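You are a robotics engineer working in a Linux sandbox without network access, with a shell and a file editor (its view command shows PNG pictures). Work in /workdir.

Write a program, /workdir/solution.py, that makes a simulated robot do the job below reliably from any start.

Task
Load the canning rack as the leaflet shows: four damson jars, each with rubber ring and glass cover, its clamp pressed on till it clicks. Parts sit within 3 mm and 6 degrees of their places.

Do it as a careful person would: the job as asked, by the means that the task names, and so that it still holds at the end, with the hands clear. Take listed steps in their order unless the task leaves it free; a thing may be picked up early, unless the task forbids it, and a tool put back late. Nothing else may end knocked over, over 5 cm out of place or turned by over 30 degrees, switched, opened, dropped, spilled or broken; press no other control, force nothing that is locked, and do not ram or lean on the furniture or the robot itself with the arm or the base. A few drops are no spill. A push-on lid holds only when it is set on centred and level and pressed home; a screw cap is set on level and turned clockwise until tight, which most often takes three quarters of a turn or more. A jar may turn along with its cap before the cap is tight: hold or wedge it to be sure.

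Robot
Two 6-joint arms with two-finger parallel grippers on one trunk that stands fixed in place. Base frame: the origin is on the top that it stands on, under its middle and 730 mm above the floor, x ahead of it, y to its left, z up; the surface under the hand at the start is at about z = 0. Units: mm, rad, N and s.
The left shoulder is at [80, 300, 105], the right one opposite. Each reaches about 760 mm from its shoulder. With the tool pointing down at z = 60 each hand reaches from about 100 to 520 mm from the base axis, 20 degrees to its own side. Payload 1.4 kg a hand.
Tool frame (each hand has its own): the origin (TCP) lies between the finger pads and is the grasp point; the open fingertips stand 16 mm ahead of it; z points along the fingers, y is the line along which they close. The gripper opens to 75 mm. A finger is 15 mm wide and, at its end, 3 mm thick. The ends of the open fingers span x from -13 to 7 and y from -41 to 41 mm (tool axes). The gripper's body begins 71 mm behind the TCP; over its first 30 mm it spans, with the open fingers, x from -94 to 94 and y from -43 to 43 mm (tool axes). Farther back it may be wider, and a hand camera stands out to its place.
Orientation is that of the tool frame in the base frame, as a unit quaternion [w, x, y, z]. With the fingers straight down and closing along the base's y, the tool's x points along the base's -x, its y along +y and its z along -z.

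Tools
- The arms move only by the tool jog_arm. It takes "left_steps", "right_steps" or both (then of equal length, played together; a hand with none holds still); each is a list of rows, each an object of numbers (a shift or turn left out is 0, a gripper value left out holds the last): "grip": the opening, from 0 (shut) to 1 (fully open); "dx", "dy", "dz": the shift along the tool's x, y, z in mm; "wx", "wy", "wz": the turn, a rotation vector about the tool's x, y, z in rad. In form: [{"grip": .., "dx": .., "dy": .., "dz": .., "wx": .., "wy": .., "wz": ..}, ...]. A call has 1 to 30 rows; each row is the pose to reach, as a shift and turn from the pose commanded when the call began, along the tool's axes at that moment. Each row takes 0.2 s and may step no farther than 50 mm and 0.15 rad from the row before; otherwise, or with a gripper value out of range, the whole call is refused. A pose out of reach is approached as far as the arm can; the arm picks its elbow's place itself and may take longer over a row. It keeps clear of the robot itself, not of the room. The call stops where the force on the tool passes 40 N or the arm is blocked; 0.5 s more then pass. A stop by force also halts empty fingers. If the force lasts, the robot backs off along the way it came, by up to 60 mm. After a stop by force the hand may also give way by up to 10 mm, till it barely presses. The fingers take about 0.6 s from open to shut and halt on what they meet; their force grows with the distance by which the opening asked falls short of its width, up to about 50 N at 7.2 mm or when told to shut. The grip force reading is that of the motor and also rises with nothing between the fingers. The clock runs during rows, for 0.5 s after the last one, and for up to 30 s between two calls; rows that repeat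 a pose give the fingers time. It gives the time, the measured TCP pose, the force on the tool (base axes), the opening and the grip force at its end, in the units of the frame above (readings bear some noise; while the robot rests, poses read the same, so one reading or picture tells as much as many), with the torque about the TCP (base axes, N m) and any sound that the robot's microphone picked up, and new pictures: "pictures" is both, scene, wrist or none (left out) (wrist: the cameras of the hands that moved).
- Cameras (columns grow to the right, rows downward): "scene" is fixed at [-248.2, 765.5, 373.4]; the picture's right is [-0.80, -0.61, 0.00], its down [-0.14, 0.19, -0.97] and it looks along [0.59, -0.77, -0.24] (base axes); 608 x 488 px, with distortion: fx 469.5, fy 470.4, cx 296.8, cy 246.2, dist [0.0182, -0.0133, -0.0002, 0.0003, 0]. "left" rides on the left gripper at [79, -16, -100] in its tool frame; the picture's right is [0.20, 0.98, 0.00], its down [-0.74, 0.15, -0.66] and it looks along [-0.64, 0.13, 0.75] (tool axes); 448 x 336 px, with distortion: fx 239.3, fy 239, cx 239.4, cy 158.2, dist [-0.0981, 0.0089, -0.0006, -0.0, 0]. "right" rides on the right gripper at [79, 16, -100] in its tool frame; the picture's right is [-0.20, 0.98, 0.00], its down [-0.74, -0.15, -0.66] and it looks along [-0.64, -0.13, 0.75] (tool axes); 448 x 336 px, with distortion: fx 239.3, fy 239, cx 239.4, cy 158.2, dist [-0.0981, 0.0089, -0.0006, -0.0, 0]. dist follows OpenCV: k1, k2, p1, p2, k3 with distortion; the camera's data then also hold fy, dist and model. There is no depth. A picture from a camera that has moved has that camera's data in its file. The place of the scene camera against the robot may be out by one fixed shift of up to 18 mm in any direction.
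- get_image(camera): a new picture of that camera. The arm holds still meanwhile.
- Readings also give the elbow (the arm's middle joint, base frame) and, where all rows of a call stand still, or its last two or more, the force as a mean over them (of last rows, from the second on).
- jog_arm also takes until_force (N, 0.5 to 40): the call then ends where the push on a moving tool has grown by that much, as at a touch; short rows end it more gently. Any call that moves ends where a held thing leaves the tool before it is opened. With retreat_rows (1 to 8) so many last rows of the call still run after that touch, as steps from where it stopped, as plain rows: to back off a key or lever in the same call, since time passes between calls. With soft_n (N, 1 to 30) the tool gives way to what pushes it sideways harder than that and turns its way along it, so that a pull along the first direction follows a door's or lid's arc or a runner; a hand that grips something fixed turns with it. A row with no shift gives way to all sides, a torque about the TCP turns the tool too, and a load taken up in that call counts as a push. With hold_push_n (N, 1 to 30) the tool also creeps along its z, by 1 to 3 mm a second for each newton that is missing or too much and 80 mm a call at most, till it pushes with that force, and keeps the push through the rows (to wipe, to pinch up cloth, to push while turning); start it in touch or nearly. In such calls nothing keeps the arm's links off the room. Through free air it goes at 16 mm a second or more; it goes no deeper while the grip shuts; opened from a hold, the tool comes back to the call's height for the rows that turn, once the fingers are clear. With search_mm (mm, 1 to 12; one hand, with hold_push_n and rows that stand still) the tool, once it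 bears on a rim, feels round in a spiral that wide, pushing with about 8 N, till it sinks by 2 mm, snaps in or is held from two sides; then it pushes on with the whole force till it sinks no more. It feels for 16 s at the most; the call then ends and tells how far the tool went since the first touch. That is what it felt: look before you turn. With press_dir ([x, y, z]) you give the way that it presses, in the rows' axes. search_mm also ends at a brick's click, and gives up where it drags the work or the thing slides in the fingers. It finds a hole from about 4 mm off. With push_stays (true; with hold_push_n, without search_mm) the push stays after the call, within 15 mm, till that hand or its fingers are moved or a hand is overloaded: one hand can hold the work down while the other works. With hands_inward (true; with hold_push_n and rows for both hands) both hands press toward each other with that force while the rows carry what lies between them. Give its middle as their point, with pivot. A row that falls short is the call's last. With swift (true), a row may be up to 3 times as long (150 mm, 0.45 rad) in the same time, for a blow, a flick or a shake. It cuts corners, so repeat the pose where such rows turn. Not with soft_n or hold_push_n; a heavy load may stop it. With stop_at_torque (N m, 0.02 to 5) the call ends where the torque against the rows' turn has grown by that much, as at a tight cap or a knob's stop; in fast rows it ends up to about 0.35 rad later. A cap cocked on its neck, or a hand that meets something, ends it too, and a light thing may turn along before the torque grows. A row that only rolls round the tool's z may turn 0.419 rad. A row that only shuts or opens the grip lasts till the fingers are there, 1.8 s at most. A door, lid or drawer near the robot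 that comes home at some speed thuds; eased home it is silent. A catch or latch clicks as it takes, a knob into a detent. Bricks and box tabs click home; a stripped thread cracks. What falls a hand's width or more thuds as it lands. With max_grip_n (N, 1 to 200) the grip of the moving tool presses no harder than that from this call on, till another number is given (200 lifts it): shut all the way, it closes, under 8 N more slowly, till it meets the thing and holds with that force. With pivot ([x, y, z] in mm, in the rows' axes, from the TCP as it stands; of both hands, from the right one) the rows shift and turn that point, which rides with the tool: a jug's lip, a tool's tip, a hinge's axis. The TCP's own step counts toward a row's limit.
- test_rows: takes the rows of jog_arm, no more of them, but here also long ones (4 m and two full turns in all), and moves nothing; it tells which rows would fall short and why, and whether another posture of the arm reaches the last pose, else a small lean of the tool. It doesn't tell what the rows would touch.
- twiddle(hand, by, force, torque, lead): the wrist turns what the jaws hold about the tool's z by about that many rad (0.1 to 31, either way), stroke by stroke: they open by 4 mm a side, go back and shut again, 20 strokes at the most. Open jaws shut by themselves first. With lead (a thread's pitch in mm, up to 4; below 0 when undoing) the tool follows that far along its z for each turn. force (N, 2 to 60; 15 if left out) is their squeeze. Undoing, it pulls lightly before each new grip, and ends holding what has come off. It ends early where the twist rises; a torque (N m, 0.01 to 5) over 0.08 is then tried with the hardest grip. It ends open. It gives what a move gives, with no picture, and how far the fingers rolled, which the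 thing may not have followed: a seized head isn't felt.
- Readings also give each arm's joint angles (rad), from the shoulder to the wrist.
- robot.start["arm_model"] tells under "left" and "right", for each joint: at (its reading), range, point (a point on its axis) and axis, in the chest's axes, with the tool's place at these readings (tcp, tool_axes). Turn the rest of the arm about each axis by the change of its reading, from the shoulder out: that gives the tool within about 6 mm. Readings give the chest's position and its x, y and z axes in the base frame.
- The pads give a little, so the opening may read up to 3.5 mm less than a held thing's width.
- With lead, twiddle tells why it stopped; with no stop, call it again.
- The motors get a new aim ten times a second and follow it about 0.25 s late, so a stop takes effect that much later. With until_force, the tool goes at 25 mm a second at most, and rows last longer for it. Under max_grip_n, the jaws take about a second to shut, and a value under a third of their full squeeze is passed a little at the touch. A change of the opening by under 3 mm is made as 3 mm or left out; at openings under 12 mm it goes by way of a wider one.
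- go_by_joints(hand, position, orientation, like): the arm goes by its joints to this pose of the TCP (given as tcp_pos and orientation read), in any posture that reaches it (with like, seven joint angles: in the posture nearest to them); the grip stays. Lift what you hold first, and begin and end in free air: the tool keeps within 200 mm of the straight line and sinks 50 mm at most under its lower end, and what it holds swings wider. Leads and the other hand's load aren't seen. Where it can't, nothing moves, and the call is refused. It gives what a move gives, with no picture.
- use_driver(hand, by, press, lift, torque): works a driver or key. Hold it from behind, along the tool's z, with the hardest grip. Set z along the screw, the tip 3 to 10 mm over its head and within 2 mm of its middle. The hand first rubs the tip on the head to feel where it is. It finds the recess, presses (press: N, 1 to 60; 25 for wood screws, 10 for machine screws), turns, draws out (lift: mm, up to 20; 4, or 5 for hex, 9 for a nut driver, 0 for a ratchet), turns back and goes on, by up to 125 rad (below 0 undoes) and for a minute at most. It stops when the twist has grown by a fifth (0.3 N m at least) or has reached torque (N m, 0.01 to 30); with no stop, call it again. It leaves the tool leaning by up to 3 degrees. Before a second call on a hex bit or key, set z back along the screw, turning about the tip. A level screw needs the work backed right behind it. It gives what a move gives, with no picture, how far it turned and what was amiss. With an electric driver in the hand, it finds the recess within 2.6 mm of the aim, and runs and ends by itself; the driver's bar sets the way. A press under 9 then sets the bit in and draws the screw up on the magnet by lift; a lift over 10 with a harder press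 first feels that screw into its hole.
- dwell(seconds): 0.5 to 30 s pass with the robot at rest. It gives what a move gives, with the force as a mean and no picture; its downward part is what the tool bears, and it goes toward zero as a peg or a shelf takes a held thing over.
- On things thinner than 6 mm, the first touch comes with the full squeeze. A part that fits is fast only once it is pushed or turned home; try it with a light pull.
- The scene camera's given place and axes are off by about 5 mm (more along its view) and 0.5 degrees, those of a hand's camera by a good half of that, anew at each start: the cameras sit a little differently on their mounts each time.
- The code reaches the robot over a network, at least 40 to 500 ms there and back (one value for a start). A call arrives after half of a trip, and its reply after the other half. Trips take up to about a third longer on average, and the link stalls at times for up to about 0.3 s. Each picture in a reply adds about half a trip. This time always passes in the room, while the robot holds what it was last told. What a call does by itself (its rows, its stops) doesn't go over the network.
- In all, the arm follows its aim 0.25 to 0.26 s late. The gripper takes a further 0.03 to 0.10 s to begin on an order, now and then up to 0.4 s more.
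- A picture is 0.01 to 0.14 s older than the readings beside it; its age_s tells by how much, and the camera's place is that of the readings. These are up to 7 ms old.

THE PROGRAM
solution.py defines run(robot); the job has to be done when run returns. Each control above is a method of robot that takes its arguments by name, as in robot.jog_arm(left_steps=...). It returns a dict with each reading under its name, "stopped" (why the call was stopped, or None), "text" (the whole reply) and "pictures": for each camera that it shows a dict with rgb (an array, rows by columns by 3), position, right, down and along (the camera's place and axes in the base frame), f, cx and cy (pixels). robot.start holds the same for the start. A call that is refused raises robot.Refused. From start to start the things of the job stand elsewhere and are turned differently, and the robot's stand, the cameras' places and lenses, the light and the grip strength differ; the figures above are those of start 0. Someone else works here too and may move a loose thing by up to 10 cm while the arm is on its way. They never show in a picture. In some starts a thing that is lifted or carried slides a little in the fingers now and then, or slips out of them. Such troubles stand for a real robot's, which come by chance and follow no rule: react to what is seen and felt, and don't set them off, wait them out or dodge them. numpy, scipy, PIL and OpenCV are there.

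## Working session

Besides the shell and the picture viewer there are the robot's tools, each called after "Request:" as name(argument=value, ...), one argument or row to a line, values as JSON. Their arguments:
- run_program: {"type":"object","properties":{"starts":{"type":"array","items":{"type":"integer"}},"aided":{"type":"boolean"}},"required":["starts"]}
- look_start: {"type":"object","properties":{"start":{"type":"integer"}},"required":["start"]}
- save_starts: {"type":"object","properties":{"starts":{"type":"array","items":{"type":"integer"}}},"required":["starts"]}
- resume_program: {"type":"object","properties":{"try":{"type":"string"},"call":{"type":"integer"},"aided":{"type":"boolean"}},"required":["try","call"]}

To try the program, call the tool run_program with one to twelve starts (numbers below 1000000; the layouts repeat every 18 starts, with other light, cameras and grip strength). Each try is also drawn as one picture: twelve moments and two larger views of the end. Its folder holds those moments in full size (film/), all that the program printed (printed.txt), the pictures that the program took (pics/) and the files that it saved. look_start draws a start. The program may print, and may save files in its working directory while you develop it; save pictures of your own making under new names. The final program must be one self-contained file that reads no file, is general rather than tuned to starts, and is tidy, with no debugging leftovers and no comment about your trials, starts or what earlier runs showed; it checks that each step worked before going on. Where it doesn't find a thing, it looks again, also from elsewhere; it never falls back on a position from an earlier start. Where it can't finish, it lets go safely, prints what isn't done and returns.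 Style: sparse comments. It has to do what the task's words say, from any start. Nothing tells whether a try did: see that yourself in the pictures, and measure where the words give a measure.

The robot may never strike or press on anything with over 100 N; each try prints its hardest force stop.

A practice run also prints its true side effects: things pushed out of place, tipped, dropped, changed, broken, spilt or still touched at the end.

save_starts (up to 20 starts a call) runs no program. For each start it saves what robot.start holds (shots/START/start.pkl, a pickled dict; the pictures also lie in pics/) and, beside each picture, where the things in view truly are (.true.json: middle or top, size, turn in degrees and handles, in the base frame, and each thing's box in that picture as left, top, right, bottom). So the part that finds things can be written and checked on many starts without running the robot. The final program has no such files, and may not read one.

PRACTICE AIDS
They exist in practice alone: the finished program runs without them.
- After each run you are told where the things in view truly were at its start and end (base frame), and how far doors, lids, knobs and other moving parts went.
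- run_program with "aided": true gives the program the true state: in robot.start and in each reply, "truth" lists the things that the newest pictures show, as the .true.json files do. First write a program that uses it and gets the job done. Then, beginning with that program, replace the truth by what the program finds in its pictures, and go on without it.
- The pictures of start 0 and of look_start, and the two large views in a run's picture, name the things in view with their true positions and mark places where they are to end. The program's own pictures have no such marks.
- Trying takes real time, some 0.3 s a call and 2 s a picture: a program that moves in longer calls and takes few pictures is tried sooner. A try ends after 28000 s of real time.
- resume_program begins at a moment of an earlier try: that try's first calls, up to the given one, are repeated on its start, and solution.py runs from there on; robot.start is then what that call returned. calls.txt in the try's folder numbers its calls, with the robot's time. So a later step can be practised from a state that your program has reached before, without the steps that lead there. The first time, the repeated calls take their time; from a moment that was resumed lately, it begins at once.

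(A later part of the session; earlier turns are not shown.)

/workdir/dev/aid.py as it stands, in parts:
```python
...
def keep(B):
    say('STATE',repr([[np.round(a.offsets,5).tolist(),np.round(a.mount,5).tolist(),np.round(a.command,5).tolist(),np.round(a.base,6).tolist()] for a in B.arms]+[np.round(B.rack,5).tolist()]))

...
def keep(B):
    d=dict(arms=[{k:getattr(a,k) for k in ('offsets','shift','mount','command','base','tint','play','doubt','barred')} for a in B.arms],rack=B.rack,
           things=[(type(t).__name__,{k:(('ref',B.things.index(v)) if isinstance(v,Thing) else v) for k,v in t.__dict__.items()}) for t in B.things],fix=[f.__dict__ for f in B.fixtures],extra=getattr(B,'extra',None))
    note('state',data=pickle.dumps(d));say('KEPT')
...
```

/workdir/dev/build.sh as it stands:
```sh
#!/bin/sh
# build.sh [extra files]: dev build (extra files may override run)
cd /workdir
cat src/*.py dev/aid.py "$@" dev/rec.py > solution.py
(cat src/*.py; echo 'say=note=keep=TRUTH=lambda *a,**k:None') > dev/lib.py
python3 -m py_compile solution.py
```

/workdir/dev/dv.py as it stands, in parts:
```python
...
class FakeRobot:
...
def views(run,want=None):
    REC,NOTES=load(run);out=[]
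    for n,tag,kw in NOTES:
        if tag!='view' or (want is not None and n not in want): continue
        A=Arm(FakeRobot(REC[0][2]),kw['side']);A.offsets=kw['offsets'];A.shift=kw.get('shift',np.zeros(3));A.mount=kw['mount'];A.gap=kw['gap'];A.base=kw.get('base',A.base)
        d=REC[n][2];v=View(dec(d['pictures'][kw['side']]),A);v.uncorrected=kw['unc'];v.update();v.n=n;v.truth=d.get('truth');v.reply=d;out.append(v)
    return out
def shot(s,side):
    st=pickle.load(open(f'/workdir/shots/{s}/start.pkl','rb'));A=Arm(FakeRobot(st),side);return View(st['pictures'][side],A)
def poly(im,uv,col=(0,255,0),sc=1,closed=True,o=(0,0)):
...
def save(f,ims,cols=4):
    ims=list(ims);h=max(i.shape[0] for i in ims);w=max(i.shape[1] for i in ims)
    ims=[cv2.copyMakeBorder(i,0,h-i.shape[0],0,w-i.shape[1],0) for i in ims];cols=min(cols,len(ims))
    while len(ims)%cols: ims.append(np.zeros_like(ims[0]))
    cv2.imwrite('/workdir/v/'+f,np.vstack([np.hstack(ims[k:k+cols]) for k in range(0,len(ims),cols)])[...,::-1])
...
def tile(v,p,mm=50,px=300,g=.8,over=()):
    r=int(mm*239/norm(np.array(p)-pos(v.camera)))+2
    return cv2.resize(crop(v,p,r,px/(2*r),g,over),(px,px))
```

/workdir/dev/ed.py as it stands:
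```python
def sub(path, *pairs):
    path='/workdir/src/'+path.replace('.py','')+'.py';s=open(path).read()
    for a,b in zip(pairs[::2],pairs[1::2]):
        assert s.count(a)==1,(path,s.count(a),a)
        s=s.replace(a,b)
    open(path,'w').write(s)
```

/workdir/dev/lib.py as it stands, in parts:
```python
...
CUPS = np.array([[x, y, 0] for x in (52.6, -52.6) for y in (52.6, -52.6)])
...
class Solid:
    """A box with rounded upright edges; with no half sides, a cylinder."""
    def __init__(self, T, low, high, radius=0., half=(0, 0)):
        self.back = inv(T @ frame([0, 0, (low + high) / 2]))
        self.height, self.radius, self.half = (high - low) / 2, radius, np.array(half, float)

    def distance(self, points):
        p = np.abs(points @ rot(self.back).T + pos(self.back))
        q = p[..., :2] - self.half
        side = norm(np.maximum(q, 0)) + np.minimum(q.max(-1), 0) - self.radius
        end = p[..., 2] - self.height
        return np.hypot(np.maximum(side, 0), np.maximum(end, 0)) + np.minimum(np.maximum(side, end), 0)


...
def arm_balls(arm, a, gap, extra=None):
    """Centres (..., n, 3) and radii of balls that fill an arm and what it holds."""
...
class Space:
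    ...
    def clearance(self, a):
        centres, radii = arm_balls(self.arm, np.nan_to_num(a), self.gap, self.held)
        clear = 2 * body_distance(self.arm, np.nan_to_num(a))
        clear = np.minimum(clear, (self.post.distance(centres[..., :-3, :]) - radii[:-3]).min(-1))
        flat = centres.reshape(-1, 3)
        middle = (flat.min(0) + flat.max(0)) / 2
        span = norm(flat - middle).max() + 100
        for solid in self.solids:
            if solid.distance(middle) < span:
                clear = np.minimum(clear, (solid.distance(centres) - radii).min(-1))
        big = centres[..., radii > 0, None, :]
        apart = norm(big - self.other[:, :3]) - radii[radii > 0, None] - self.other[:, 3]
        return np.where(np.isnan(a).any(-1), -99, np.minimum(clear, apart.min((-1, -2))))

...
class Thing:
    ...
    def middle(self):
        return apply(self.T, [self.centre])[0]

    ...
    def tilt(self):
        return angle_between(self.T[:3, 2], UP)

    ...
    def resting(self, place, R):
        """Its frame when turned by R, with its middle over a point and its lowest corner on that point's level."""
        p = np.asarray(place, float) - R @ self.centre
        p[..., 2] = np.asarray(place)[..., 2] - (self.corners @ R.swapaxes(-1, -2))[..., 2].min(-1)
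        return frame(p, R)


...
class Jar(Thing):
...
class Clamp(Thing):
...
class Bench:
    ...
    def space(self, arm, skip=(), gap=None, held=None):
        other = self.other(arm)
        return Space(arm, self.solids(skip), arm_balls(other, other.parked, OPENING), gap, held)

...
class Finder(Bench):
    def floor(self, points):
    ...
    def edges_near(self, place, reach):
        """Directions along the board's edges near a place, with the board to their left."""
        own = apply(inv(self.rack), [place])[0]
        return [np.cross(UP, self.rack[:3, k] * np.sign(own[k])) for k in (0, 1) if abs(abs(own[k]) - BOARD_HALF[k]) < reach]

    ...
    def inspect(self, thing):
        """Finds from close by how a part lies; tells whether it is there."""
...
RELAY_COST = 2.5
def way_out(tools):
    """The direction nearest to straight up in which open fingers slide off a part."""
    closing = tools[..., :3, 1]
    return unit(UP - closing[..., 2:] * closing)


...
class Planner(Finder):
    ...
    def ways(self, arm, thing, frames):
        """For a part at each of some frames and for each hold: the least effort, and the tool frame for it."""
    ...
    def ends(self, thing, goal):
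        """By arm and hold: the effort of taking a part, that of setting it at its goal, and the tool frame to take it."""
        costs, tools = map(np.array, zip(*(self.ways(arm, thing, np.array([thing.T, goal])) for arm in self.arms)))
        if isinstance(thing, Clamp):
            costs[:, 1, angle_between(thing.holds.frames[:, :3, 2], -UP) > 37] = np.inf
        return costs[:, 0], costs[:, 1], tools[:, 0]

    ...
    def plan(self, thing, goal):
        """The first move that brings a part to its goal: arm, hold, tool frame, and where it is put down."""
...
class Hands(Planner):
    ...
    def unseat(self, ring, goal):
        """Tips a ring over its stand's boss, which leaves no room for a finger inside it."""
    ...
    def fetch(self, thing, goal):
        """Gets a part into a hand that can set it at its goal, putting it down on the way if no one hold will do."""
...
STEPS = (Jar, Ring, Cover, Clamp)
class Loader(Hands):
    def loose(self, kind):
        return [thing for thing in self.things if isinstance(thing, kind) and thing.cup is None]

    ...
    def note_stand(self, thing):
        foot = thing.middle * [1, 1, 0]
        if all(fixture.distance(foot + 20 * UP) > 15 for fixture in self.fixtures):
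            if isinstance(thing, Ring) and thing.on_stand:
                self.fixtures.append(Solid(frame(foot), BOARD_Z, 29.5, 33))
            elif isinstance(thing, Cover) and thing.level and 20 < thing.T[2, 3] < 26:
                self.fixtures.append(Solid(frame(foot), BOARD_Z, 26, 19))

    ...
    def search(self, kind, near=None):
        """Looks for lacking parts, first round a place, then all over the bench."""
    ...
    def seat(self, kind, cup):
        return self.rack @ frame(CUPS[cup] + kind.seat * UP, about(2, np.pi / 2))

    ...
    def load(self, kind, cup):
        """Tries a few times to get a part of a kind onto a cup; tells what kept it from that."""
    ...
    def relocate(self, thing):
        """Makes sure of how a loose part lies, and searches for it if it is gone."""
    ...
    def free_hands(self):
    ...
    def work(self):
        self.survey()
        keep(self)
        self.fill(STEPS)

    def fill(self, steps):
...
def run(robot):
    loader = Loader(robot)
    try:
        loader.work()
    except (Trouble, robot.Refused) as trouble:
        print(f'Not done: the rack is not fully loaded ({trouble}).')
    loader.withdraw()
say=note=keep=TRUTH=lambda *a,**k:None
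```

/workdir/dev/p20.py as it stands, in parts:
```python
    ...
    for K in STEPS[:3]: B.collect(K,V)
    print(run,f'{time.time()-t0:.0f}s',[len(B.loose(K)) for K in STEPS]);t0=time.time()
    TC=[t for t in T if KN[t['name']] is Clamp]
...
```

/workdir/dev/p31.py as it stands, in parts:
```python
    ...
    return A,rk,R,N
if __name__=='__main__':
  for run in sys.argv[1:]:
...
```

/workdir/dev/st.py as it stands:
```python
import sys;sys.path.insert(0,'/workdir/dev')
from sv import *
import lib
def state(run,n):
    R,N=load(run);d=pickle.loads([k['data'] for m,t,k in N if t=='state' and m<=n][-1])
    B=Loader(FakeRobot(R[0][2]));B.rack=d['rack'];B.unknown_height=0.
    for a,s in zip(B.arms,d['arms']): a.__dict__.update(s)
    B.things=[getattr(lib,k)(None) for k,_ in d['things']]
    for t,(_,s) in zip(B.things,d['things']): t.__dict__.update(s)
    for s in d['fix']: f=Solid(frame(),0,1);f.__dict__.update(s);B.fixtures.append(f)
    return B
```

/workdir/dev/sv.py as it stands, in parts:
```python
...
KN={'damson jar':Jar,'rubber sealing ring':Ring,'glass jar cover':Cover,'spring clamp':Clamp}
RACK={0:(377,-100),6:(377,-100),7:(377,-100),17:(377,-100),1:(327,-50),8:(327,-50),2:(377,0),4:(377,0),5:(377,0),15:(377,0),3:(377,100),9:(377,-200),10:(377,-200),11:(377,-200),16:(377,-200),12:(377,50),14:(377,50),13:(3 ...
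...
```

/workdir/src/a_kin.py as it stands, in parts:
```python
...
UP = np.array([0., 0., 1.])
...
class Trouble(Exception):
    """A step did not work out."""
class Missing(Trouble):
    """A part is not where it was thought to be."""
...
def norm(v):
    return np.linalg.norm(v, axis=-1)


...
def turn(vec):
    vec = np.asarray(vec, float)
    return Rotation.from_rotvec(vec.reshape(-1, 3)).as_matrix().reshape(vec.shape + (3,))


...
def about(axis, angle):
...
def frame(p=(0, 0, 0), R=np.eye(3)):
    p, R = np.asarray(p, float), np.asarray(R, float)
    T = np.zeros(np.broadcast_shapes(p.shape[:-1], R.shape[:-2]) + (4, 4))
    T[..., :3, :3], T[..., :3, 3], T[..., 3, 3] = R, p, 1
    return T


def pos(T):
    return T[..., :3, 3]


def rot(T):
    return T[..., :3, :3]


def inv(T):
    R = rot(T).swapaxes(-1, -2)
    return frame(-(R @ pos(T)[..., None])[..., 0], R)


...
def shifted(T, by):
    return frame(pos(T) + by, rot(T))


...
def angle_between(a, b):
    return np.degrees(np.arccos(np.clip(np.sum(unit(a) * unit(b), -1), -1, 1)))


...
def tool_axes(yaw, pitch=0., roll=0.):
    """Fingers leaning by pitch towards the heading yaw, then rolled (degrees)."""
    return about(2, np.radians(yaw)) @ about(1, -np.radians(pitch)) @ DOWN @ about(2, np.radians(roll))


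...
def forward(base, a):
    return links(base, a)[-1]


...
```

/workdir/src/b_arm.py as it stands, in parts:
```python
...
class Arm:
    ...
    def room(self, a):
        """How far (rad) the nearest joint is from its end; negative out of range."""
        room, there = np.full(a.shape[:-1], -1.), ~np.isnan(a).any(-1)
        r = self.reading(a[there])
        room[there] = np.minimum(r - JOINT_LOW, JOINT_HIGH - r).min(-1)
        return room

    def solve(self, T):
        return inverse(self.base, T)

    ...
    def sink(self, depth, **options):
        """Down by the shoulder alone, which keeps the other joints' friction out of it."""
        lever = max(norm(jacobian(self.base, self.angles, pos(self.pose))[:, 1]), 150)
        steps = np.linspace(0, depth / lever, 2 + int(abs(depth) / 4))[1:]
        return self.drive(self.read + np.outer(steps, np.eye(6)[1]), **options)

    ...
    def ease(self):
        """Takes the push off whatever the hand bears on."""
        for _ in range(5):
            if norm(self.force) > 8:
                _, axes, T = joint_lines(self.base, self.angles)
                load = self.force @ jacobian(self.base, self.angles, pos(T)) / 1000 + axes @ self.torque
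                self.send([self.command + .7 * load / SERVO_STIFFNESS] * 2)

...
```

```bash
cd /workdir && ls runs | tr '\n' ' ' | cut -c1-1500; echo; ls shots/3 shots/3/pics; python3 - <<'E'
import json,glob
for s in range(18):
    T={}
    for f in glob.glob(f'/workdir/shots/{s}/pics/*.true.json'):
        d=json.load(open(f))
        for t in (d if isinstance(d,list) else d.get('things',d)):
            T[t['name'],tuple(t['centre'])]=t
    if s==3: print([t for t in T.values() if t['name']=='spring clamp'][0])
    print(s,'J',[(t['centre'],t['tilt'],round(t['yaw'])) for t in T.values() if t['name']=='damson jar'],'C',[(t['centre'],t['tilt'],round(t['yaw'])) for t in T.values() if t['name']=='spring clamp'])
E
```

```text
002_start1 003_start1 004_start1 004_start19 005_start0 005_start1 005_start19 005_start2 006_start1 007_start1 008_start3 009_start2 010_start2 011_start13 011_start3 011_start4 011_start9 012_start2 013_start2 014_start2 014_start4 015_start2 016_start2 017_start2 018_start2 019_start2 020_start2 021_start2 022_start2 023_start2 024_start2 025_start2 026_start2 027_start2 028_start14 028_start3 029_start18 029_start21 029_start23 029_start25 029_start26 029_start27 029_start28 029_start29 029_start30 029_start32 030_start13 030_start2 030_start4 030_start7 031_start0 031_start1 031_start3 031_start4 031_start5 031_start7 

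shots/3:
pics
start.pkl

shots/3/pics:
000_left.json
000_left.png
000_left.true.json
000_right.json
000_right.png
000_right.true.json
000_scene.json
000_scene.png
000_scene.true.json
0 J [([183.0, 224.0, 40.0], 16, 38), ([148.0, -60.0, 28.0], 88, 82), ([405.0, 87.0, 47.0], 0, -143), ([495.0, 296.0, 47.0], 0, -84)] C [([219.0, -491.0, 19.0], 90, 157), ([369.0, -476.0, 19.0], 90, -55), ([548.0, -433.0, 17.0], 91, 2), ([461.0, -389.0, 19.0], 90, 85)]
1 J [([117.0, -19.0, 35.0], 0, -143), ([132.0, 151.0, 40.0], 15, -158), ([327.0, 118.0, 47.0], 0, 1), ([316.0, 252.0, 47.0], 0, -25)] C [([171.0, -145.0, 19.0], 90, 96), ([494.0, -350.0, 19.0], 90, -119), ([421.0, -310.0, 19.0], 90, -23), ([411.0, -218.0, 19.0], 90, 53)]
2 J [([147.0, 124.0, 28.0], 88, 91), ([392.0, 195.0, 47.0], 0, -81), ([369.0, 305.0, 47.0], 0, -69)] C [([237.0, -346.0, 19.0], 90, 150), ([491.0, -453.0, 19.0], 90, 135), ([503.0, -146.0, 19.0], 90, -173), ([516.0, -299.0, 19.0], 90, -179)]
{'name': 'spring clamp', 'centre': [205.0, -376.0, 17.0], 'size': [66.0, 14.0, 33.0], 'yaw': 10.0, 'tilt': 180, 'foot_top_z': [0.0, 33.0]}
3 J [([150.0, 50.0, 28.0], 88, -86), ([143.0, 382.0, 28.0], 88, 94), ([392.0, 295.0, 47.0], 0, -81), ([413.0, 410.0, 47.0], 0, 86)] C [([205.0, -376.0, 17.0], 180, 10), ([517.0, -250.0, 19.0], 90, 117), ([570.0, -82.0, 17.0], 180, 112), ([535.0, 42.0, 19.0], 90, 146)]
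4 J [([180.0, -7.0, 35.0], 0, -149), ([257.0, 281.0, 47.0], 0, 175), ([392.0, 195.0, 47.0], 0, -81), ([392.0, 295.0, 47.0], 0, -69)] C [([163.0, -159.0, 7.0], 90, -85), ([366.0, -432.0, 19.0], 90, 76), ([446.0, -416.0, 19.0], 90, -12), ([485.0, -362.0, 19.0], 90, -151)]
5 J [([215.0, 193.0, 47.0], 0, 147), ([143.0, 69.0, 28.0], 88, 93), ([401.0, 248.0, 47.0], 0, -128), ([363.0, 490.0, 40.0], 15, -8)] C [([177.0, -371.0, 7.0], 90, 7), ([403.0, -397.0, 19.0], 90, -70), ([544.0, -253.0, 19.0], 110, 123), ([474.0, -334.0, 19.0], 90, -165)]
6 J [([140.0, -45.0, 28.0], 88, 170), ([180.0, 195.0, 39.0], 13, 97), ([392.0, 95.0, 47.0], 0, -81), ([407.0, 186.0, 47.0], 0, -49)] C [([166.0, -359.0, 7.0], 90, 66), ([493.0, -289.0, 19.0], 90, -127), ([520.0, -466.0, 19.0], 90, -108), ([529.0, -391.0, 19.0], 90, -61)]
7 J [([184.0, 11.0, 35.0], 0, 73), ([273.0, 108.0, 47.0], 0, -178), ([494.0, 285.0, 47.0], 0, -146), ([397.0, 70.0, 47.0], 0, 14)] C [([192.0, -203.0, 14.0], 98, -42), ([447.0, -310.0, 19.0], 90, 87), ([496.0, -540.0, 19.0], 90, 20), ([536.0, -298.0, 19.0], 90, -151)]
8 J [([122.0, -85.0, 35.0], 0, 1), ([103.0, 95.0, 28.0], 88, -92), ([319.0, 145.0, 47.0], 0, -114), ([342.0, 245.0, 47.0], 0, -69)] C [([134.0, -484.0, 15.0], 99, -1), ([405.0, -213.0, 19.0], 90, 110), ([462.0, -295.0, 19.0], 90, -167), ([438.0, -513.0, 18.0], 109, 36)]
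9 J [([151.0, 275.0, 28.0], 88, -91), ([145.0, 128.0, 28.0], 88, -88), ([375.0, -13.0, 47.0], 0, -165), ([392.0, 95.0, 47.0], 0, -69)] C [([176.0, -604.0, 7.0], 90, -88), ([332.0, -595.0, 29.0], 0, -90), ([460.0, -569.0, 19.0], 90, 100), ([535.0, -566.0, 19.0], 90, 166)]
10 J [([180.0, 73.0, 40.0], 14, -118), ([292.0, 95.0, 47.0], 0, -93), ([443.0, 337.0, 28.0], 88, 1), ([401.0, 18.0, 47.0], 0, -13)] C [([232.0, -444.0, 19.0], 90, -87), ([497.0, -655.0, 19.0], 90, -117), ([472.0, -514.0, 19.0], 90, 119), ([480.0, -382.0, 19.0], 90, 135)]
11 J [([177.0, 58.0, 35.0], 0, 30), ([184.0, 154.0, 40.0], 16, 105), ([392.0, -5.0, 47.0], 0, -81), ([392.0, 95.0, 47.0], 0, -69)] C [([192.0, -350.0, 15.0], 99, -152), ([496.0, -445.0, 19.0], 90, -111), ([432.0, -586.0, 19.0], 90, -38), ([542.0, -635.0, 19.0], 90, -14)]
12 J [([143.0, 449.0, 28.0], 88, -92), ([144.0, 70.0, 28.0], 88, -90), ([473.0, 489.0, 47.0], 0, -160), ([408.0, 339.0, 47.0], 0, -33)] C [([208.0, -253.0, 18.0], 94, -167), ([544.0, -357.0, 19.0], 90, -24), ([461.0, -326.0, 19.0], 90, -101), ([476.0, -145.0, 19.0], 90, -24)]
13 J [([166.0, 66.0, 35.0], 0, -38), ([252.0, 258.0, 47.0], 0, 44), ([378.0, 158.0, 47.0], 0, 70), ([483.0, 377.0, 47.0], 0, -148)] C [([194.0, -174.0, 16.0], 91, 22), ([488.0, -321.0, 19.0], 90, 172), ([531.0, -248.0, 19.0], 90, 124), ([390.0, -505.0, 19.0], 90, 95)]
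14 J [([148.0, 444.0, 28.0], 88, 82), ([147.0, 241.0, 28.0], 88, 84), ([473.0, 500.0, 47.0], 0, 2), ([404.0, 361.0, 47.0], 0, 22)] C [([192.0, -239.0, 14.0], 76, 110), ([374.0, -420.0, 15.0], 122, 2), ([501.0, -337.0, 19.0], 90, -156), ([461.0, -199.0, 19.0], 90, 120)]
15 J [([215.0, 196.0, 47.0], 0, 101), ([185.0, 101.0, 40.0], 16, 97), ([377.0, 206.0, 47.0], 0, -4), ([392.0, 295.0, 47.0], 0, -69)] C [([223.0, -140.0, 19.0], 90, -87), ([549.0, -389.0, 17.0], 95, 16), ([463.0, -253.0, 19.0], 90, -107), ([355.0, -401.0, 19.0], 90, 155)]
16 J [([168.0, 74.0, 35.0], 0, -99), ([287.0, -11.0, 47.0], 0, 120), ([405.0, 3.0, 47.0], 0, -43), ([487.0, 185.0, 47.0], 0, -157)] C [([173.0, -398.0, 7.0], 90, -162), ([512.0, -429.0, 19.0], 90, 114), ([336.0, -591.0, 19.0], 90, 28), ([509.0, -365.0, 19.0], 90, 168)]
17 J [([218.0, 70.0, 47.0], 0, -168), ([180.0, 204.0, 39.0], 12, -166), ([406.0, 70.0, 47.0], 0, 102), ([386.0, 211.0, 47.0], 0, -56)] C [([199.0, -344.0, 16.0], 84, 156), ([433.0, -460.0, 19.0], 90, -166), ([495.0, -362.0, 19.0], 90, 136), ([516.0, -524.0, 19.0], 90, -114)]
```

```bash
cd /workdir && cat > dev/lay.py <<'E'
from st import *
import json,glob
def layout(s,sign=1,err=0):
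    T={}
    for f in glob.glob(f'/workdir/shots/{s}/pics/*.true.json'):
        d=json.load(open(f))
        for t in (d if isinstance(d,list) else d.get('things',d)): T[t['name'],tuple(t['centre'])]=t
    B=Loader(FakeRobot(pickle.load(open(f'/workdir/shots/{s}/start.pkl','rb'))));B.rack=frame(np.r_[RACK[s],18.]);B.unknown_height=0.
    rng=np.random.default_rng(s*7+sign+1)
    for a in B.arms:
        a.offsets=np.radians(rng.normal(0,1,6)*[.5,.3,.3,2,2,2])*err
        a.shift=pos(forward(a.base,a.first)-forward(a.base,a.first+a.offsets))
    for t in T.values():
        if t['name'] not in KN or KN[t['name']] in (Ring,Cover): continue
        K=KN[t['name']];c=np.array(t['centre'],float);R=about(2,np.radians(t['yaw']))@about(0,sign*np.radians(t['tilt']))
        if K is Jar and 5<t['tilt']<30: R=turn(B.edges_near(c,42)[0]*np.radians(t['tilt']))
        th=K(None);th.T=frame(c-R@th.centre,R);B.things.append(th)
    rx,ry=RACK[s]
    for K,P,z in ((Ring,[(x,y) for x in(-85,15) for y in(-190,-285)],27.25),(Cover,[(-85,395),(15,395),(115,295),(115,195)],28.5)):
        for x,y in P:
            th=K(None);th.T=frame(np.array([rx+x,ry+y,z])-th.centre);B.things.append(th);B.note_stand(th)
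    return B
def dry(B):
    "moves nothing: parts jump as planned"
    log=[]
    def take(arm,thing,k,tool):
        thing.hold=inv(thing.T)@tool;arm.held=thing;log.append(f'{arm.side[0]}{k}')
    def put(arm,thing,goal,on_rack=False): thing.T=goal;return True
    def release(arm): arm.held.hold=None;arm.held=None
    def approach(arm,*a): log.append('u'+arm.side[0])
    B.take,B.put,B.release,B.approach=take,put,release,approach
    B.inspect=lambda t:True;B.sits_well=lambda t,g:True;B.snap=lambda a,c:True;B.let_go=lambda *a:None
    B.free_hands=lambda:log.append('!!');B.search=lambda *a:None
    for a in B.arms:
        a.grip=a.straight=a.settle=lambda *x,**k:True
    un=B.unseat
    class P:
        pass
    m=B.mount
    def mount(t,c): log.append(' '+t.name[:2]+':');m(t,c)
    B.mount=mount
    return log
if __name__=='__main__':
    import time
    for s in map(int,sys.argv[2:]):
        for sign in ((1,-1) if sys.argv[1]=='2' else (1,)):
            t0=time.time();B=layout(s,sign,1);log=dry(B)
            B.survey=lambda:None;B.work();print(s,sign,''.join(log),f'{time.time()-t0:.0f}s',flush=True)
E
cd dev && (timeout 500 python3 lay.py 1 0 1 2 3 4 5 6 7 8 > /tmp/l1 2>&1 & timeout 500 python3 lay.py 1 9 10 11 12 13 14 15 16 17 > /tmp/l2 2>&1; wait); cut -c1-260 /tmp/l1 /tmp/l2
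```

```text
0 1  ja:r3 ja:l14 ja:l13 ja:l20l17 ri:urr4 ri:urr3 ri:urr3 ri:urr0 co:l3 co:r3 co:l2 co:l3 cl:r11r8r4 cl:r8r2 cl:r12l28r2 cl:r16l8r2 84s
1 1  ja:l1 ja:l2 ja:r1 ja:l13 ri:url2 ri:urr2 ri:urr3 ri:urr0 co:l2 co:l3 co:l1 co:l2 cl:r12r33r4 cl:r28r2 cl:r9l8l2 cl:l47l28r2 87s
Not done: cup 4 lacks its jar and what goes on it (no jar was found).
2 1  ja:l1 ja:l2 ja:l18 ri:urr5 ri:urr4 ri:urr3 co:l1 co:l3 co:l1 cl:r12r33l2 cl:r11r33r4 cl:r47l33l2 56s
Not done: cup 3 lacks its clamp and what goes on it (no way to take the clamp there).
Not done: cup 4 lacks its clamp and what goes on it (no way to take the clamp there).
3 1  ja:l1 ja:l2 ja:l18 ja:r6r17 ri:ull3 ri:urr5 ri:urr5 ri:urr3 co:l1 co:l2 co:l1 co:l1 cl:r20l33l2 cl:r14r31l4 cl:!! cl:!! cl:!! cl:!! cl:!! cl:!! cl:!! cl:!! cl:!! cl:!! cl:!! cl:!! cl:!! cl:!! cl:!! cl:!! 141s
4 1  ja:l2 ja:r1 ja:l1 ja:l1 ri:urr5 ri:urr3 ri:urr3 ri:urr1 co:l2 co:l3 co:l1 co:l2 cl:r12r8l4 cl:r11r8r2 cl:r28r4 cl:r8r2 72s
9 1  ja:r1 ja:r2 ja:l18 ja:l5l17 ri:urr3 ri:urr0 ri:urr0 ri:urr0 co:r2 co:r3 co:l3 co:r4 cl:r2 cl:r8r2 cl:r14l8r2 cl:r49r8r2 70s
10 1  ja:r1 ja:r2 ja:r2 ja:l6l17 ri:urr3 ri:urr0 ri:urr0 ri:urr0 co:r2 co:r3 co:l3 co:r4 cl:r8r2 cl:r12r33r2 cl:r14l8r2 cl:r28r0 85s
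Not done: cup 4 lacks its clamp and what goes on it (no way to take the clamp there).
11 1  ja:r1 ja:r1 ja:r2 ja:r3 ri:urr3 ri:urr0 ri:urr0 ri:urr0 co:r2 co:r3 co:l3 co:r4 cl:r9l8r2 cl:r11r8r2 cl:r50r8r2 cl:!! cl:!! cl:!! cl:!! cl:!! cl:!! cl:!! cl:!! 143s
12 1  ja:l1 ja:l2 ja:r9 ja:l9 ri:ull3 ri:urr5 ri:urr5 ri:urr3 co:l1 co:l2 co:l1 co:l1 cl:r30r38l2 cl:r9r33r4 cl:r33l2 cl:r14l33l2 71s
13 1  ja:l2 ja:r1 ja:l1 ja:l2 ri:urr5 ri:urr3 ri:urr3 ri:urr0 co:l2 co:l3 co:l1 co:l2 cl:r12r33r4 cl:r12r33r2 cl:r14l8l2 cl:r30r2 85s
```

```bash
cd /workdir/dev && cat > p33.py <<'E'
from lay import *
def show(B,t):
    print(t.middle,t.tilt.round(),np.degrees(np.arctan2(t.T[1,0],t.T[0,0])).round())
    for arm in B.arms:
        tools=(t.T@t.turns[:,None]@t.holds.frames)
        for j,k in product(range(2),range(tools.shape[1])):
            T=tools[j,k]
            if T[2,2]<-.45:
                a=arm.solve(T);o=arm.solve(shifted(T,30*way_out(T)))
                if arm.room(a)>-.1:
                    sp=B.space(arm,[t],t.holds.gaps[k]);c,r=arm_balls(arm,a,sp.gap);d=np.array([s.distance(c)-r for s in sp.solids]);i,b=np.unravel_index(d.argmin(),d.shape)
                    print(' ',arm.side,j,k,'lean',angle_between(T[:3,2],-UP).round(),'room',arm.room(a).round(2),arm.room(o).round(2),'clear',sp.clearance(a).round(1),'solid',i,'ball',b,'/',len(r),np.degrees(a).round())
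if __name__=='__main__':
  for s,x in ((3,530),(11,540)):
    for sign in (1,-1):
        B=layout(s,sign,1)
        for t in B.loose(Clamp):
            if t.middle[0]>x and (sign>0 or t.tilt<170): show(B,t)
E
python3 p33.py; cat > p34.py <<'E'
from lay import *
import cProfile,pstats
B=layout(0,1,1);t=B.loose(Clamp)[0];j=B.loose(Jar)[1]
cProfile.run('B.plan(t,B.seat(Clamp,0));B.plan(j,B.seat(Jar,0))','/tmp/prof');pstats.Stats('/tmp/prof').sort_stats('cumtime').print_stats(14)
E
python3 p34.py | tail -19 | cut -c1-130
```

```text
[570. -82.  17.] 180.0 112.0
  right 1 15 lean 54.0 room 1.17 1.22 clear -15.2 solid 6 ball 199 / 211 [ 23.  31.  13. -98.  -1.  -1.]
  right 1 17 lean 48.0 room 1.31 1.36 clear -9.5 solid 12 ball 199 / 211 [ 23.  33.   5. -86.  -1.  -1.]
  right 1 19 lean 42.0 room 1.26 1.16 clear 2.5 solid 6 ball 90 / 211 [ 23.  36.  -4. -74.  -1.  -1.]
  right 1 21 lean 36.0 room 1.05 0.94 clear 2.3 solid 6 ball 90 / 211 [ 23.  41. -15. -62.  -1.  -1.]
[535.  42.  19.] 90.0 146.0
  left 1 49 lean 24.0 room 0.51 0.38 clear 2.0 solid 6 ball 0 / 211 [-27.  52. -38. -38.  -3.  -7.]
  left 1 51 lean 36.0 room 0.96 0.85 clear 2.3 solid 6 ball 0 / 211 [-26.  38. -11. -64.  -5.  -6.]
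  left 1 53 lean 44.0 room 1.23 1.12 clear -11.6 solid 7 ball 199 / 211 [-26.  33.   3. -79.  -6.  -6.]
  right 1 16 lean 36.0 room 0.88 0.77 clear 2.3 solid 6 ball 90 / 211 [ 33.  51. -33. -52.  13.  19.]
  right 1 18 lean 42.0 room 1.11 1.0 clear 2.5 solid 6 ball 90 / 211 [ 32.  45. -20. -65.  16.  18.]
  right 1 20 lean 48.0 room 1.17 1.17 clear -8.2 solid 12 ball 199 / 211 [ 31.  41.  -9. -77.  18.  17.]
  right 1 22 lean 54.0 room 1.13 1.13 clear -15.2 solid 6 ball 199 / 211 [ 31.  39.  -1. -89.  20.  16.]
[535.  42.  19.] 90.0 146.0
  left 1 48 lean 24.0 room 0.66 0.53 clear 2.0 solid 6 ball 0 / 211 [-29.  51. -36. -38.  -2.  -4.]
  left 1 50 lean 36.0 room 1.1 1.0 clear 2.3 solid 6 ball 0 / 211 [-29.  38. -10. -64.  -3.  -4.]
  left 1 52 lean 44.0 room 1.33 1.27 clear -11.6 solid 7 ball 199 / 211 [-29.  32.   4. -80.  -4.  -4.]
  right 1 5 lean 54.0 room 1.13 1.13 clear -15.2 solid 6 ball 199 / 211 [ 31.  39.  -2. -89.  20.  15.]
  right 1 7 lean 36.0 room 0.86 0.74 clear 2.3 solid 6 ball 90 / 211 [ 33.  52. -35. -51.  13.  19.]
  right 1 26 lean 52.0 room 1.14 1.14 clear -11.9 solid 12 ball 199 / 211 [ 31.  39.  -3. -85.  20.  16.]
  right 1 28 lean 48.0 room 1.17 1.17 clear -8.6 solid 12 ball 199 / 211 [ 31.  41.  -9. -77.  18.  17.]
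  right 1 30 lean 44.0 room 1.17 1.07 clear -0.6 solid 12 ball 199 / 211 [ 32.  43. -16. -69.  17.  18.]
  right 1 32 lean 38.0 room 0.95 0.84 clear 3.1 solid 6 ball 90 / 211 [ 33.  48. -28. -56.  14.  19.]
[ 542. -635.   19.] 90.0 -14.0
  right 0 50 lean 36.0 room 0.81 0.69 clear 2.3 solid 6 ball 0 / 211 [-39.  54. -39. -49.  14.  20.]
  right 0 52 lean 44.0 room 1.12 1.01 clear -1.0 solid 24 ball 199 / 211 [-40.  46. -20. -67.  18.  19.]
[ 542. -635.   19.] 90.0 -14.0
  right 0 51 lean 36.0 room 0.76 0.64 clear 2.3 solid 6 ball 0 / 211 [-36.  51. -32. -52.  13.  18.]
  right 0 53 lean 44.0 room 1.07 0.97 clear -2.6 solid 24 ball 199 / 211 [-37.  43. -15. -69.  16.  17.]
   List reduced from 158 to 14 due to restriction <14>

   ncalls  tottime  percall  cumtime  percall filename:lineno(function)
        1    0.000    0.000   14.241   14.241 {built-in method builtins.exec}
        1    0.000    0.000   14.241   14.241 <string>:1(<module>)
        2    0.017    0.008   14.241    7.120 /workdir/dev/lib.py:1582(plan)
        8    0.040    0.005   14.187    1.773 /workdir/dev/lib.py:1552(ways)
     1024    0.065    0.000   14.147    0.014 /workdir/dev/lib.py:1536(effort)
     1148    0.443    0.000   11.913    0.010 /workdir/dev/lib.py:879(clearance)
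    63629    3.814    0.000    9.402    0.000 /workdir/dev/lib.py:817(distance)
   205442    5.858    0.000    5.858    0.000 {method 'reduce' of 'numpy.ufunc' objects}
    69761    0.030    0.000    3.747    0.000 {method 'max' of 'numpy.ndarray' objects}
    82877    0.070    0.000    2.495    0.000 /workdir/dev/lib.py:31(norm)
     3770    0.014    0.000    1.226    0.000 /workdir/dev/lib.py:262(reading)
     3770    0.011    0.000    1.212    0.000 /workdir/dev/lib.py:251(error)
```

```bash
cd /workdir && python3 - <<'E'
import sys;sys.path.insert(0,'dev')
from ed import sub
sub('a_kin','''    return np.linalg.norm(v, axis=-1)
''','''    return np.sqrt(np.einsum('...i,...i', v, v))
''')
sub('e_room','''        p = np.abs(points @ rot(self.back).T + pos(self.back))
        q = p[..., :2] - self.half
        side = norm(np.maximum(q, 0)) + np.minimum(q.max(-1), 0) - self.radius
        end = p[..., 2] - self.height
        return np.hypot(np.maximum(side, 0), np.maximum(end, 0)) + np.minimum(np.maximum(side, end), 0)
''','''        def beyond(a, b):
            return np.sqrt(np.maximum(a, 0) ** 2 + np.maximum(b, 0) ** 2) + np.minimum(np.maximum(a, b), 0)

        x, y, z = np.abs(rot(self.back) @ np.reshape(points, (-1, 3)).T + self.back[:3, 3:]) - self.half[:, None]
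        return beyond(beyond(x, y) - self.radius, z).reshape(np.shape(points)[:-1])
''','''        self.height, self.radius, self.half = (high - low) / 2, radius, np.array(half, float)
''','''        self.radius, self.half = radius, np.r_[half, (high - low) / 2]
''','''        flat = centres.reshape(-1, 3)
        middle = (flat.min(0) + flat.max(0)) / 2
        span = norm(flat - middle).max() + 100
        for solid in self.solids:
            if solid.distance(middle) < span:
                clear = np.minimum(clear, (solid.distance(centres) - radii).min(-1))
''','''        for group in (radii == 0, radii > 0):
            points = centres[..., group, :]
            middle = points.reshape(-1, 3).mean(0)
            span = norm(points - middle).max() + radii[group].max() + 40
            for solid in self.solids:
                if solid.distance(middle) < span:
                    clear = np.minimum(clear, (solid.distance(points) - radii[group]).min(-1))
''')
E
grep -n "\.height\|\.half" src/*.py dev/st.py | grep -v "self.half" ; sed -i 's/    for s in d\[.fix.\]: f=Solid(frame(),0,1);f.__dict__.update(s);B.fixtures.append(f)/    for s in d["fix"]:\n        f=Solid(frame(),0,1);f.__dict__.update(s);B.fixtures.append(f)\n        if len(f.half)==2: f.half=np.r_[f.half,f.height]/' dev/st.py; dev/build.sh; cd dev; python3 p34.py | tail -19 | cut -c1-110 | head -14; cat > p35.py <<'E'
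from p33 import *
B=layout(11,1,1)
for c in range(4):
    t=Jar(B.seat(Jar,c));B.fixtures.append(Solid(t.T,0,88,30))
for t in B.loose(Clamp):
    print(t.middle,B.ends(t,B.seat(Clamp,0))[0].min())
show(B,B.loose(Clamp)[0])
E
python3 p35.py
```

```text
   List reduced from 166 to 14 due to restriction <14>

   ncalls  tottime  percall  cumtime  percall filename:lineno(function)
        1    0.000    0.000    8.317    8.317 {built-in method builtins.exec}
        1    0.000    0.000    8.317    8.317 <string>:1(<module>)
        2    0.017    0.008    8.317    4.158 /workdir/dev/lib.py:1583(plan)
        8    0.038    0.005    8.271    1.034 /workdir/dev/lib.py:1553(ways)
     1024    0.065    0.000    8.232    0.008 /workdir/dev/lib.py:1537(effort)
     1148    0.598    0.001    5.814    0.005 /workdir/dev/lib.py:879(clearance)
   112910    1.165    0.000    3.482    0.000 /workdir/dev/lib.py:817(distance)
   225820    1.774    0.000    1.774    0.000 /workdir/dev/lib.py:818(beyond)
     3770    0.014    0.000    1.235    0.000 /workdir/dev/lib.py:262(reading)
     3770    0.012    0.000    1.221    0.000 /workdir/dev/lib.py:251(error)
     3770    0.158    0.000    1.209    0.000 /workdir/dev/lib.py:176(shifting)
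[ 192. -350.   15.] inf
[ 496. -445.   19.] 0.6847225692828129
[ 432. -586.   19.] 0.8782125892434465
[ 542. -635.   19.] 1.376667088155362
[ 192. -350.   15.] 99.0 -152.0
  left 0 5 lean 63.0 room 1.01 1.01 clear -61.9 solid 0 ball 199 / 211 [-83.  53. -18. -96.  18.  10.]
  left 0 26 lean 61.0 room 1.01 1.01 clear -62.6 solid 0 ball 199 / 211 [-83.  53. -19. -93.  18.  10.]
  left 0 28 lean 57.0 room 1.01 1.01 clear -65.5 solid 4 ball 199 / 211 [-82.  54. -26. -84.  17.  11.]
  left 0 30 lean 53.0 room 0.98 0.91 clear -66.2 solid 4 ball 199 / 211 [-82.  57. -34. -75.  16.  12.]
  left 0 32 lean 47.0 room 0.72 0.55 clear -62.9 solid 6 ball 90 / 211 [-82.  64. -52. -58.  14.  14.]
  right 0 7 lean 45.0 room 0.22 0.33 clear -47.4 solid 6 ball 90 / 211 [ 21. -44.  69. -32. -45. -80.]
  right 0 9 lean 29.0 room 0.28 0.4 clear -13.0 solid 6 ball 90 / 211 [ -5. -43.  65. -38. -24. -54.]
  right 0 11 lean 9.0 room 0.43 0.45 clear -1.6 solid 6 ball 90 / 211 [-25. -26.  56. -37.  -5. -37.]
  right 0 13 lean 11.0 room 0.47 0.34 clear -0.9 solid 6 ball 162 / 211 [-35.  -6.  46. -30.   5. -26.]
  right 0 15 lean 27.0 room 0.34 0.21 clear -0.7 solid 6 ball 162 / 211 [-40.  11.  37. -23.  10. -20.]
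  right 0 17 lean 33.0 room 0.28 0.16 clear -1.8 solid 10 ball 183 / 211 [-41.  17.  33. -19.  11. -18.]
  right 0 19 lean 39.0 room 0.23 0.11 clear -4.2 solid 6 ball 180 / 211 [-42.  23.  30. -16.  12. -16.]
  right 0 21 lean 45.0 room 0.17 0.06 clear -17.0 solid 6 ball 180 / 211 [-43.  29.  27. -13.  13. -14.]
  right 0 23 lean 61.0 room 0.03 -0.06 clear -49.6 solid 6 ball 182 / 211 [-44.  44.  20.  -4.  16.  -9.]
  right 0 28 lean 57.0 room -0.05 -0.05 clear -73.3 solid 0 ball 199 / 211 [  43.  -26.   69.  -21.  -54. -116.]
  right 0 30 lean 53.0 room 0.15 0.15 clear -67.5 solid 0 ball 199 / 211 [  37.  -33.   69.  -24.  -52. -105.]
  right 0 32 lean 47.0 room 0.22 0.26 clear -57.7 solid 6 ball 90 / 211 [ 28. -41.  68. -28. -47. -89.]
  right 0 40 lean 37.0 room 0.14 0.22 clear -110.8 solid 4 ball 180 / 211 [-95. -28.  74. -31.  34. -50.]
  right 0 42 lean 26.0 room 0.15 0.24 clear -107.4 solid 6 ball 109 / 211 [-78. -48.  73. -28.  25. -73.]
  right 1 6 lean 63.0 room 0.21 0.22 clear -100.5 solid 0 ball 180 / 211 [ 66.  21.  69. -40. -45.  30.]
  right 1 8 lean 45.0 room 0.14 0.22 clear -96.5 solid 4 ball 183 / 211 [ 57. -12.  73. -35. -38.  52.]
  right 1 10 lean 29.0 room 0.17 0.27 clear -86.9 solid 6 ball 72 / 211 [ 38. -35.  71. -31. -28.  78.]
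  right 1 12 lean 9.0 room 0.02 0.02 clear -65.9 solid 6 ball 72 / 211 [  6. -41.  65. -28.  -8. 112.]
  right 1 27 lean 61.0 room 0.21 0.23 clear -102.6 solid 0 ball 183 / 211 [ 67.  19.  69. -38. -42.  30.]
  right 1 29 lean 57.0 room 0.19 0.22 clear -102.1 solid 0 ball 180 / 211 [ 66.  12.  70. -38. -41.  35.]
  right 1 31 lean 53.0 room 0.17 0.22 clear -101.4 solid 0 ball 180 / 211 [ 64.   4.  71. -37. -40.  39.]
  right 1 33 lean 47.0 room 0.16 0.23 clear -99.9 solid 4 ball 183 / 211 [ 61.  -7.  72. -35. -38.  47.]
  right 1 41 lean 37.0 room 0.32 0.19 clear -36.7 solid 21 ball 201 / 211 [ 10.  17.  38. -21. -18.  10.]
  right 1 43 lean 26.0 room 0.43 0.29 clear -2.7 solid 21 ball 201 / 211 [  9.   3.  45. -28. -16.  14.]
  right 1 45 lean 9.0 room 0.4 0.43 clear -37.5 solid 6 ball 73 / 211 [  2. -25.  58. -37.  -8.  26.]
  right 1 47 lean 15.0 room 0.31 0.42 clear -31.8 solid 6 ball 72 / 211 [ -6. -40.  63. -38.  -1.  35.]
  right 1 49 lean 26.0 room 0.24 0.35 clear -41.0 solid 6 ball 55 / 211 [-20. -53.  68. -37.  12.  47.]
  right 1 51 lean 37.0 room 0.2 0.31 clear -67.7 solid 6 ball 55 / 211 [-44. -59.  70. -32.  31.  69.]
  right 1 53 lean 45.0 room 0.19 0.19 clear -83.9 solid 0 ball 91 / 211 [-63. -54.  71. -25.  44.  92.]
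```

```bash
cd /workdir && python3 - <<'E'
import sys;sys.path.insert(0,'dev')
from ed import sub
sub('a_kin','import least_squares','import least_squares, linear_sum_assignment')
sub('f_things','''    for size, side in product((38, 42, 46, 52), (-1, 1)):
''','''    for size in (-126, -110, -90, -70, -54, 54, 70, 90, 110, 126):
        R = tool_axes(90, size)
        yield [0, 0, -9] + (4 * abs(np.cos(np.radians(2 * size))) - 4) * R[:, 2], R, 63, 3
    for size, side in product((38, 42, 46, 52), (-1, 1)):
''','''    def seen_from(self, eye):
        under, over = (0, 2.5)''','''    def resting(self, place, R):
        return shifted(super().resting(place, R), 2.5 * UP)

    def seen_from(self, eye):
        under, over = (0, 2.5)''')
sub('h_plan','''    def ends(self, thing, goal):
        """By arm and hold: the effort of taking a part, that of setting it at its goal, and the tool frame to take it."""
        costs, tools = map(np.array, zip(*(self.ways(arm, thing, np.array([thing.T, goal])) for arm in self.arms)))
        if isinstance(thing, Clamp):
            costs[:, 1, angle_between(thing.holds.frames[:, :3, 2], -UP) > 37] = np.inf
        return costs[:, 0], costs[:, 1], tools[:, 0]
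''','''    def taking(self, thing):
        """By arm and hold, the effort of taking a part and the tool frame for it."""
        T = shifted(thing.T, 14 * UP * thing.on_stand)
        costs, tools = map(np.array, zip(*(self.ways(arm, thing, T[None]) for arm in self.arms)))
        return costs[:, 0], tools[:, 0]

    def seating(self, thing, goal):
        """By arm and hold, the effort of setting a part at its goal."""
        costs = np.array([self.ways(arm, thing, goal[None])[0][0] for arm in self.arms])
        if isinstance(thing, Clamp):
            costs[:, angle_between(thing.holds.frames[:, :3, 2], -UP) > 37] = np.inf
        return costs
''','''    def plan(self, thing, goal):
        """The first move that brings a part to its goal: arm, hold, tool frame, and where it is put down."""
        first, last, tools = self.ends(thing, goal)
        total, stops = (first + last)[:, None], [goal]
        if total.min() > RELAY_COST + 1:
''','''    def plan(self, thing, goal, direct=True):
        """The first move that brings a part to its goal: arm, hold, tool frame, and where it is put down."""
        (first, tools), last = self.taking(thing), self.seating(thing, goal)
        total, stops = np.where(direct, first + last, np.inf)[:, None], [goal]
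        if total.min() > RELAY_COST + 1 and first.min() < np.inf:
''')
sub('f_things','''    strict, decoys, reach = .7, 1, 15
''','''    strict, decoys, reach, on_stand = .7, 1, 15, False
''')
sub('i_hands','''    def fetch(self, thing, goal):
        """Gets a part into a hand that can set it at its goal, putting it down on the way if no one hold will do."""
        for _ in range(12):
            try:
                if isinstance(thing, Ring) and thing.on_stand:
                    self.unseat(thing, goal)
                    continue
                arm, k, tool, stop = self.plan(thing, goal)
''','''    def fetch(self, thing, goal, direct=True):
        """Gets a part into a hand that can set it at its goal, putting it down on the way if no one hold will do.

        If it is not to go there directly, it is left where it is first put down."""
        for _ in range(12):
            try:
                if thing.on_stand:
                    self.unseat(thing, goal)
                    continue
                arm, k, tool, stop = self.plan(thing, goal, direct)
''','''            self.release(arm)
        raise Trouble(f'the {thing.name} did not get there')
''','''            self.release(arm)
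            if isinstance(thing, Ring) and not self.inspect(thing):
                raise Missing('the ring is not there')
            if not direct:
                return None
        raise Trouble(f'the {thing.name} did not get there')
''','''        tool, depth = self.approach(arm, thing, tool, thing.holds.gaps[k])
''','''        tool, depth = self.approach(arm, thing, tool, thing.holds.gaps[k])
        if isinstance(thing, Ring) and thing.T[2, 3] - self.floor(thing.middle) < 2 and thing.level:
            arm.sink(3.5, touching=True)
            arm.ease()
            tool = shifted(tool, UP * (pos(arm.pose) - pos(tool)))
''')
sub('j_job','''        """The loose part that is the least trouble to bring to a cup."""
        def effort(thing):
            if norm((thing.middle - pos(self.seat(kind, cup)))[:2]) < 45:
                return -1
            first, last, _ = self.ends(thing, self.seat(kind, cup))
            return 5 * thing.failures + min((first + last).min(), first.min() + 6, 19)

        if not self.loose(kind):
            self.search(kind)
        if not self.loose(kind):
            raise Trouble(f'no {kind.name} was found')
        return min(self.loose(kind), key=effort)
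''','''        """The loose part for a cup, with the cups that come after it in mind."""
        if not self.loose(kind):
            self.search(kind)
        things = self.loose(kind)
        if not things:
            raise Trouble(f'no {kind.name} was found')
        for thing in things:
            if norm((thing.middle - pos(self.seat(kind, cup)))[:2]) < 45:
                return thing
        first = np.array([self.taking(thing)[0] for thing in things])[:, None]
        last = np.array([self.seating(things[0], self.seat(kind, later)) for later in range(cup, len(CUPS))])
        costs = np.minimum(np.minimum((first + last).min((2, 3)), first.min((2, 3)) + 8), 30)
        costs[:, 0] += .2 * costs[:, 0] + [5 * thing.failures - 99 for thing in things]
        rows, columns = linear_sum_assignment(costs)
        return things[rows[columns.argmin()]]

    def hemmed_in(self, thing):
        """Whether the loaded jars would keep the hands from a part."""
        loaded = [Solid(self.seat(Jar, cup), 0, Clamp.seat + Clamp.high + 8, Clamp.radius + 4) for cup in range(len(CUPS))]
        now = self.taking(thing)[0].min()
        self.fixtures += loaded
        later = self.taking(thing)[0].min()
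        del self.fixtures[-len(loaded):]
        return later > now + 3

    def make_way(self):
        """Moves the parts that could not be taken later."""
        for _ in range(6):
            for thing in [thing for thing in self.things if not isinstance(thing, Jar) and self.hemmed_in(thing)][:1]:
                try:
                    if self.relocate(thing):
                        self.fetch(thing, self.seat(type(thing), 0), direct=False)
                except Trouble as trouble:
                    say('TROUBLE', repr(trouble))
                    self.free_hands()
''','''        self.search(Jar)

''','''        for kind in STEPS:
            self.search(kind)

''','''        keep(self)
        self.fill(STEPS)
''','''        keep(self)
        self.make_way()
        self.fill(STEPS)
''')
E
dev/build.sh; cd dev; cat > p36.py <<'E'
from st import *
B=state('031_start3',320);V=views('031_start3',set(range(301,320)));c=np.array([300,-300,41.])
ims=[]
for v in V:
    ims.append(tile(v,c,55,330))
save('a.png',ims,3);print([v.n for v in V])
E
python3 p36.py; (timeout 560 python3 lay.py 2 3 11 5 6 > /tmp/l1 2>&1 & timeout 560 python3 lay.py 1 7 8 14 15 16 17 > /tmp/l2 2>&1; wait); cut -c1-220 /tmp/l1 /tmp/l2
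```

```text
[304, 307, 311, 313, 317, 319]
Not done: cup 4 lacks its clamp and what goes on it (no way to take the clamp there).
3 1 r16 ja:l1 ja:l2 ja:l18 ja:r6r17 ri:ull3 ri:urr5 ri:urr5 ri:urr3 co:l2 co:l2 co:l1 co:l1 cl:l43l2 cl:r20l43l4 cl:r14r41l2 cl:!! cl:!! cl:!! cl:!! cl:!! cl:!! cl:!! cl:!! 72s
Not done: cup 4 lacks its clamp and what goes on it (no way to take the clamp there).
3 -1 r7 ja:l1 ja:l1 ja:r20r17 ja:l5l17 ri:ull1 ri:urr5 ri:urr5 ri:urr3 co:l1 co:l2 co:l0 co:l1 cl:l43l2 cl:r20l43l2 cl:r40r3 cl:!! cl:!! cl:!! cl:!! cl:!! cl:!! cl:!! cl:!! 73s
11 1  ja:r1 ja:r1 ja:r2 ja:r3 ri:urr2 ri:urr1 ri:urr0 ri:urr0 co:r2 co:r3 co:l3 co:r3 cl:r9l8r2 cl:r11r8r2 cl:r60r8r2 cl:r27r8r2 58s
11 -1  ja:r2 ja:r1 ja:l3 ja:r3 ri:urr2 ri:urr2 ri:urr0 ri:urr0 co:r2 co:r3 co:l3 co:r3 cl:r14l8r2 cl:r57r8r2 cl:r61r8r2 cl:r33r8r2 55s
5 1  ja:l1 ja:l2 ja:l1 ja:l18 ri:urr5 ri:urr3 ri:urr3 ri:urr0 co:l2 co:l3 co:l1 co:l2 cl:r16l43l2 cl:r38r2 cl:r38r2 cl:r54r8r2 41s
Not done: cup 4 lacks its clamp and what goes on it (no way to take the clamp there).
5 -1  ja:l1 ja:l2 ja:l1 ja:r9 ri:urr5 ri:urr3 ri:urr3 ri:urr0 co:l2 co:l3 co:l1 co:l1 cl:r12r43l2 cl:r12r43r4 cl:r11r8l2 cl:!! cl:!! cl:!! cl:!! cl:!! cl:!! cl:!! cl:!! 46s
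6 1  ja:l2 ja:r3 ja:l13 ja:l11 ri:urr5 ri:urr3 ri:urr3 ri:urr0 co:l3 co:r3 co:l1 co:l3 cl:r38r4 cl:r9l8r2 cl:r57l38r2 cl:r53l8r2 53s
Not done: cup 4 lacks its clamp and what goes on it (no way to take the clamp there).
6 -1  ja:l2 ja:r3 ja:l1 ja:r11 ri:urr5 ri:urr3 ri:urr3 ri:urr0 co:l3 co:r3 co:l2 co:l3 cl:r14r8r4 cl:r14l8r2 cl:r12l8r2 cl:!! cl:!! cl:!! cl:!! cl:!! cl:!! cl:!! cl:!! 46s
7 1  ja:l2 ja:r2 ja:l1 ja:r1 ri:urr5 ri:urr3 ri:urr3 ri:urr0 co:l3 co:r3 co:l1 co:l3 cl:r12l38r4 cl:r14l8r2 cl:r8r2 cl:r52l8r2 49s
8 1  ja:l2 ja:r1 ja:l1 ja:l9 ri:urr2 ri:urr3 ri:urr0 ri:urr2 co:l2 co:l3 co:l1 co:l2 cl:r12r43r4 cl:r14r43r2 cl:r8l2 cl:r54r43r2 53s
14 1  ja:l1 ja:l2 ja:l18 ja:l20l17 ri:ull3 ri:urr5 ri:urr5 ri:urr3 co:l1 co:l2 co:l1 co:l1 cl:r12r43l2 cl:r38r4 cl:r16l43l2 cl:r43l2 42s
15 1  ja:l1 ja:r2 ja:l1 ja:l1 ri:urr5 ri:urr3 ri:urr3 ri:urr3 co:l2 co:l3 co:l1 co:l2 cl:r11r43l2 cl:r9r8r4 cl:r43l2 cl:r16l8l4 48s
16 1  ja:r1 ja:r1 ja:l3 ja:r2 ri:urr2 ri:urr2 ri:urr0 ri:urr0 co:r2 co:r3 co:l3 co:r3 cl:r12l8r2 cl:r14l8r2 cl:r11r8r2 cl:r55r8r2 56s
17 1  ja:l2 ja:r1 ja:l13 ja:r2 ri:urr3 ri:urr3 ri:urr0 ri:urr0 co:l3 co:r3 co:l2 co:l3 cl:r11r8r4 cl:r40r2 cl:r12l38r2 cl:r31r2 44s
```

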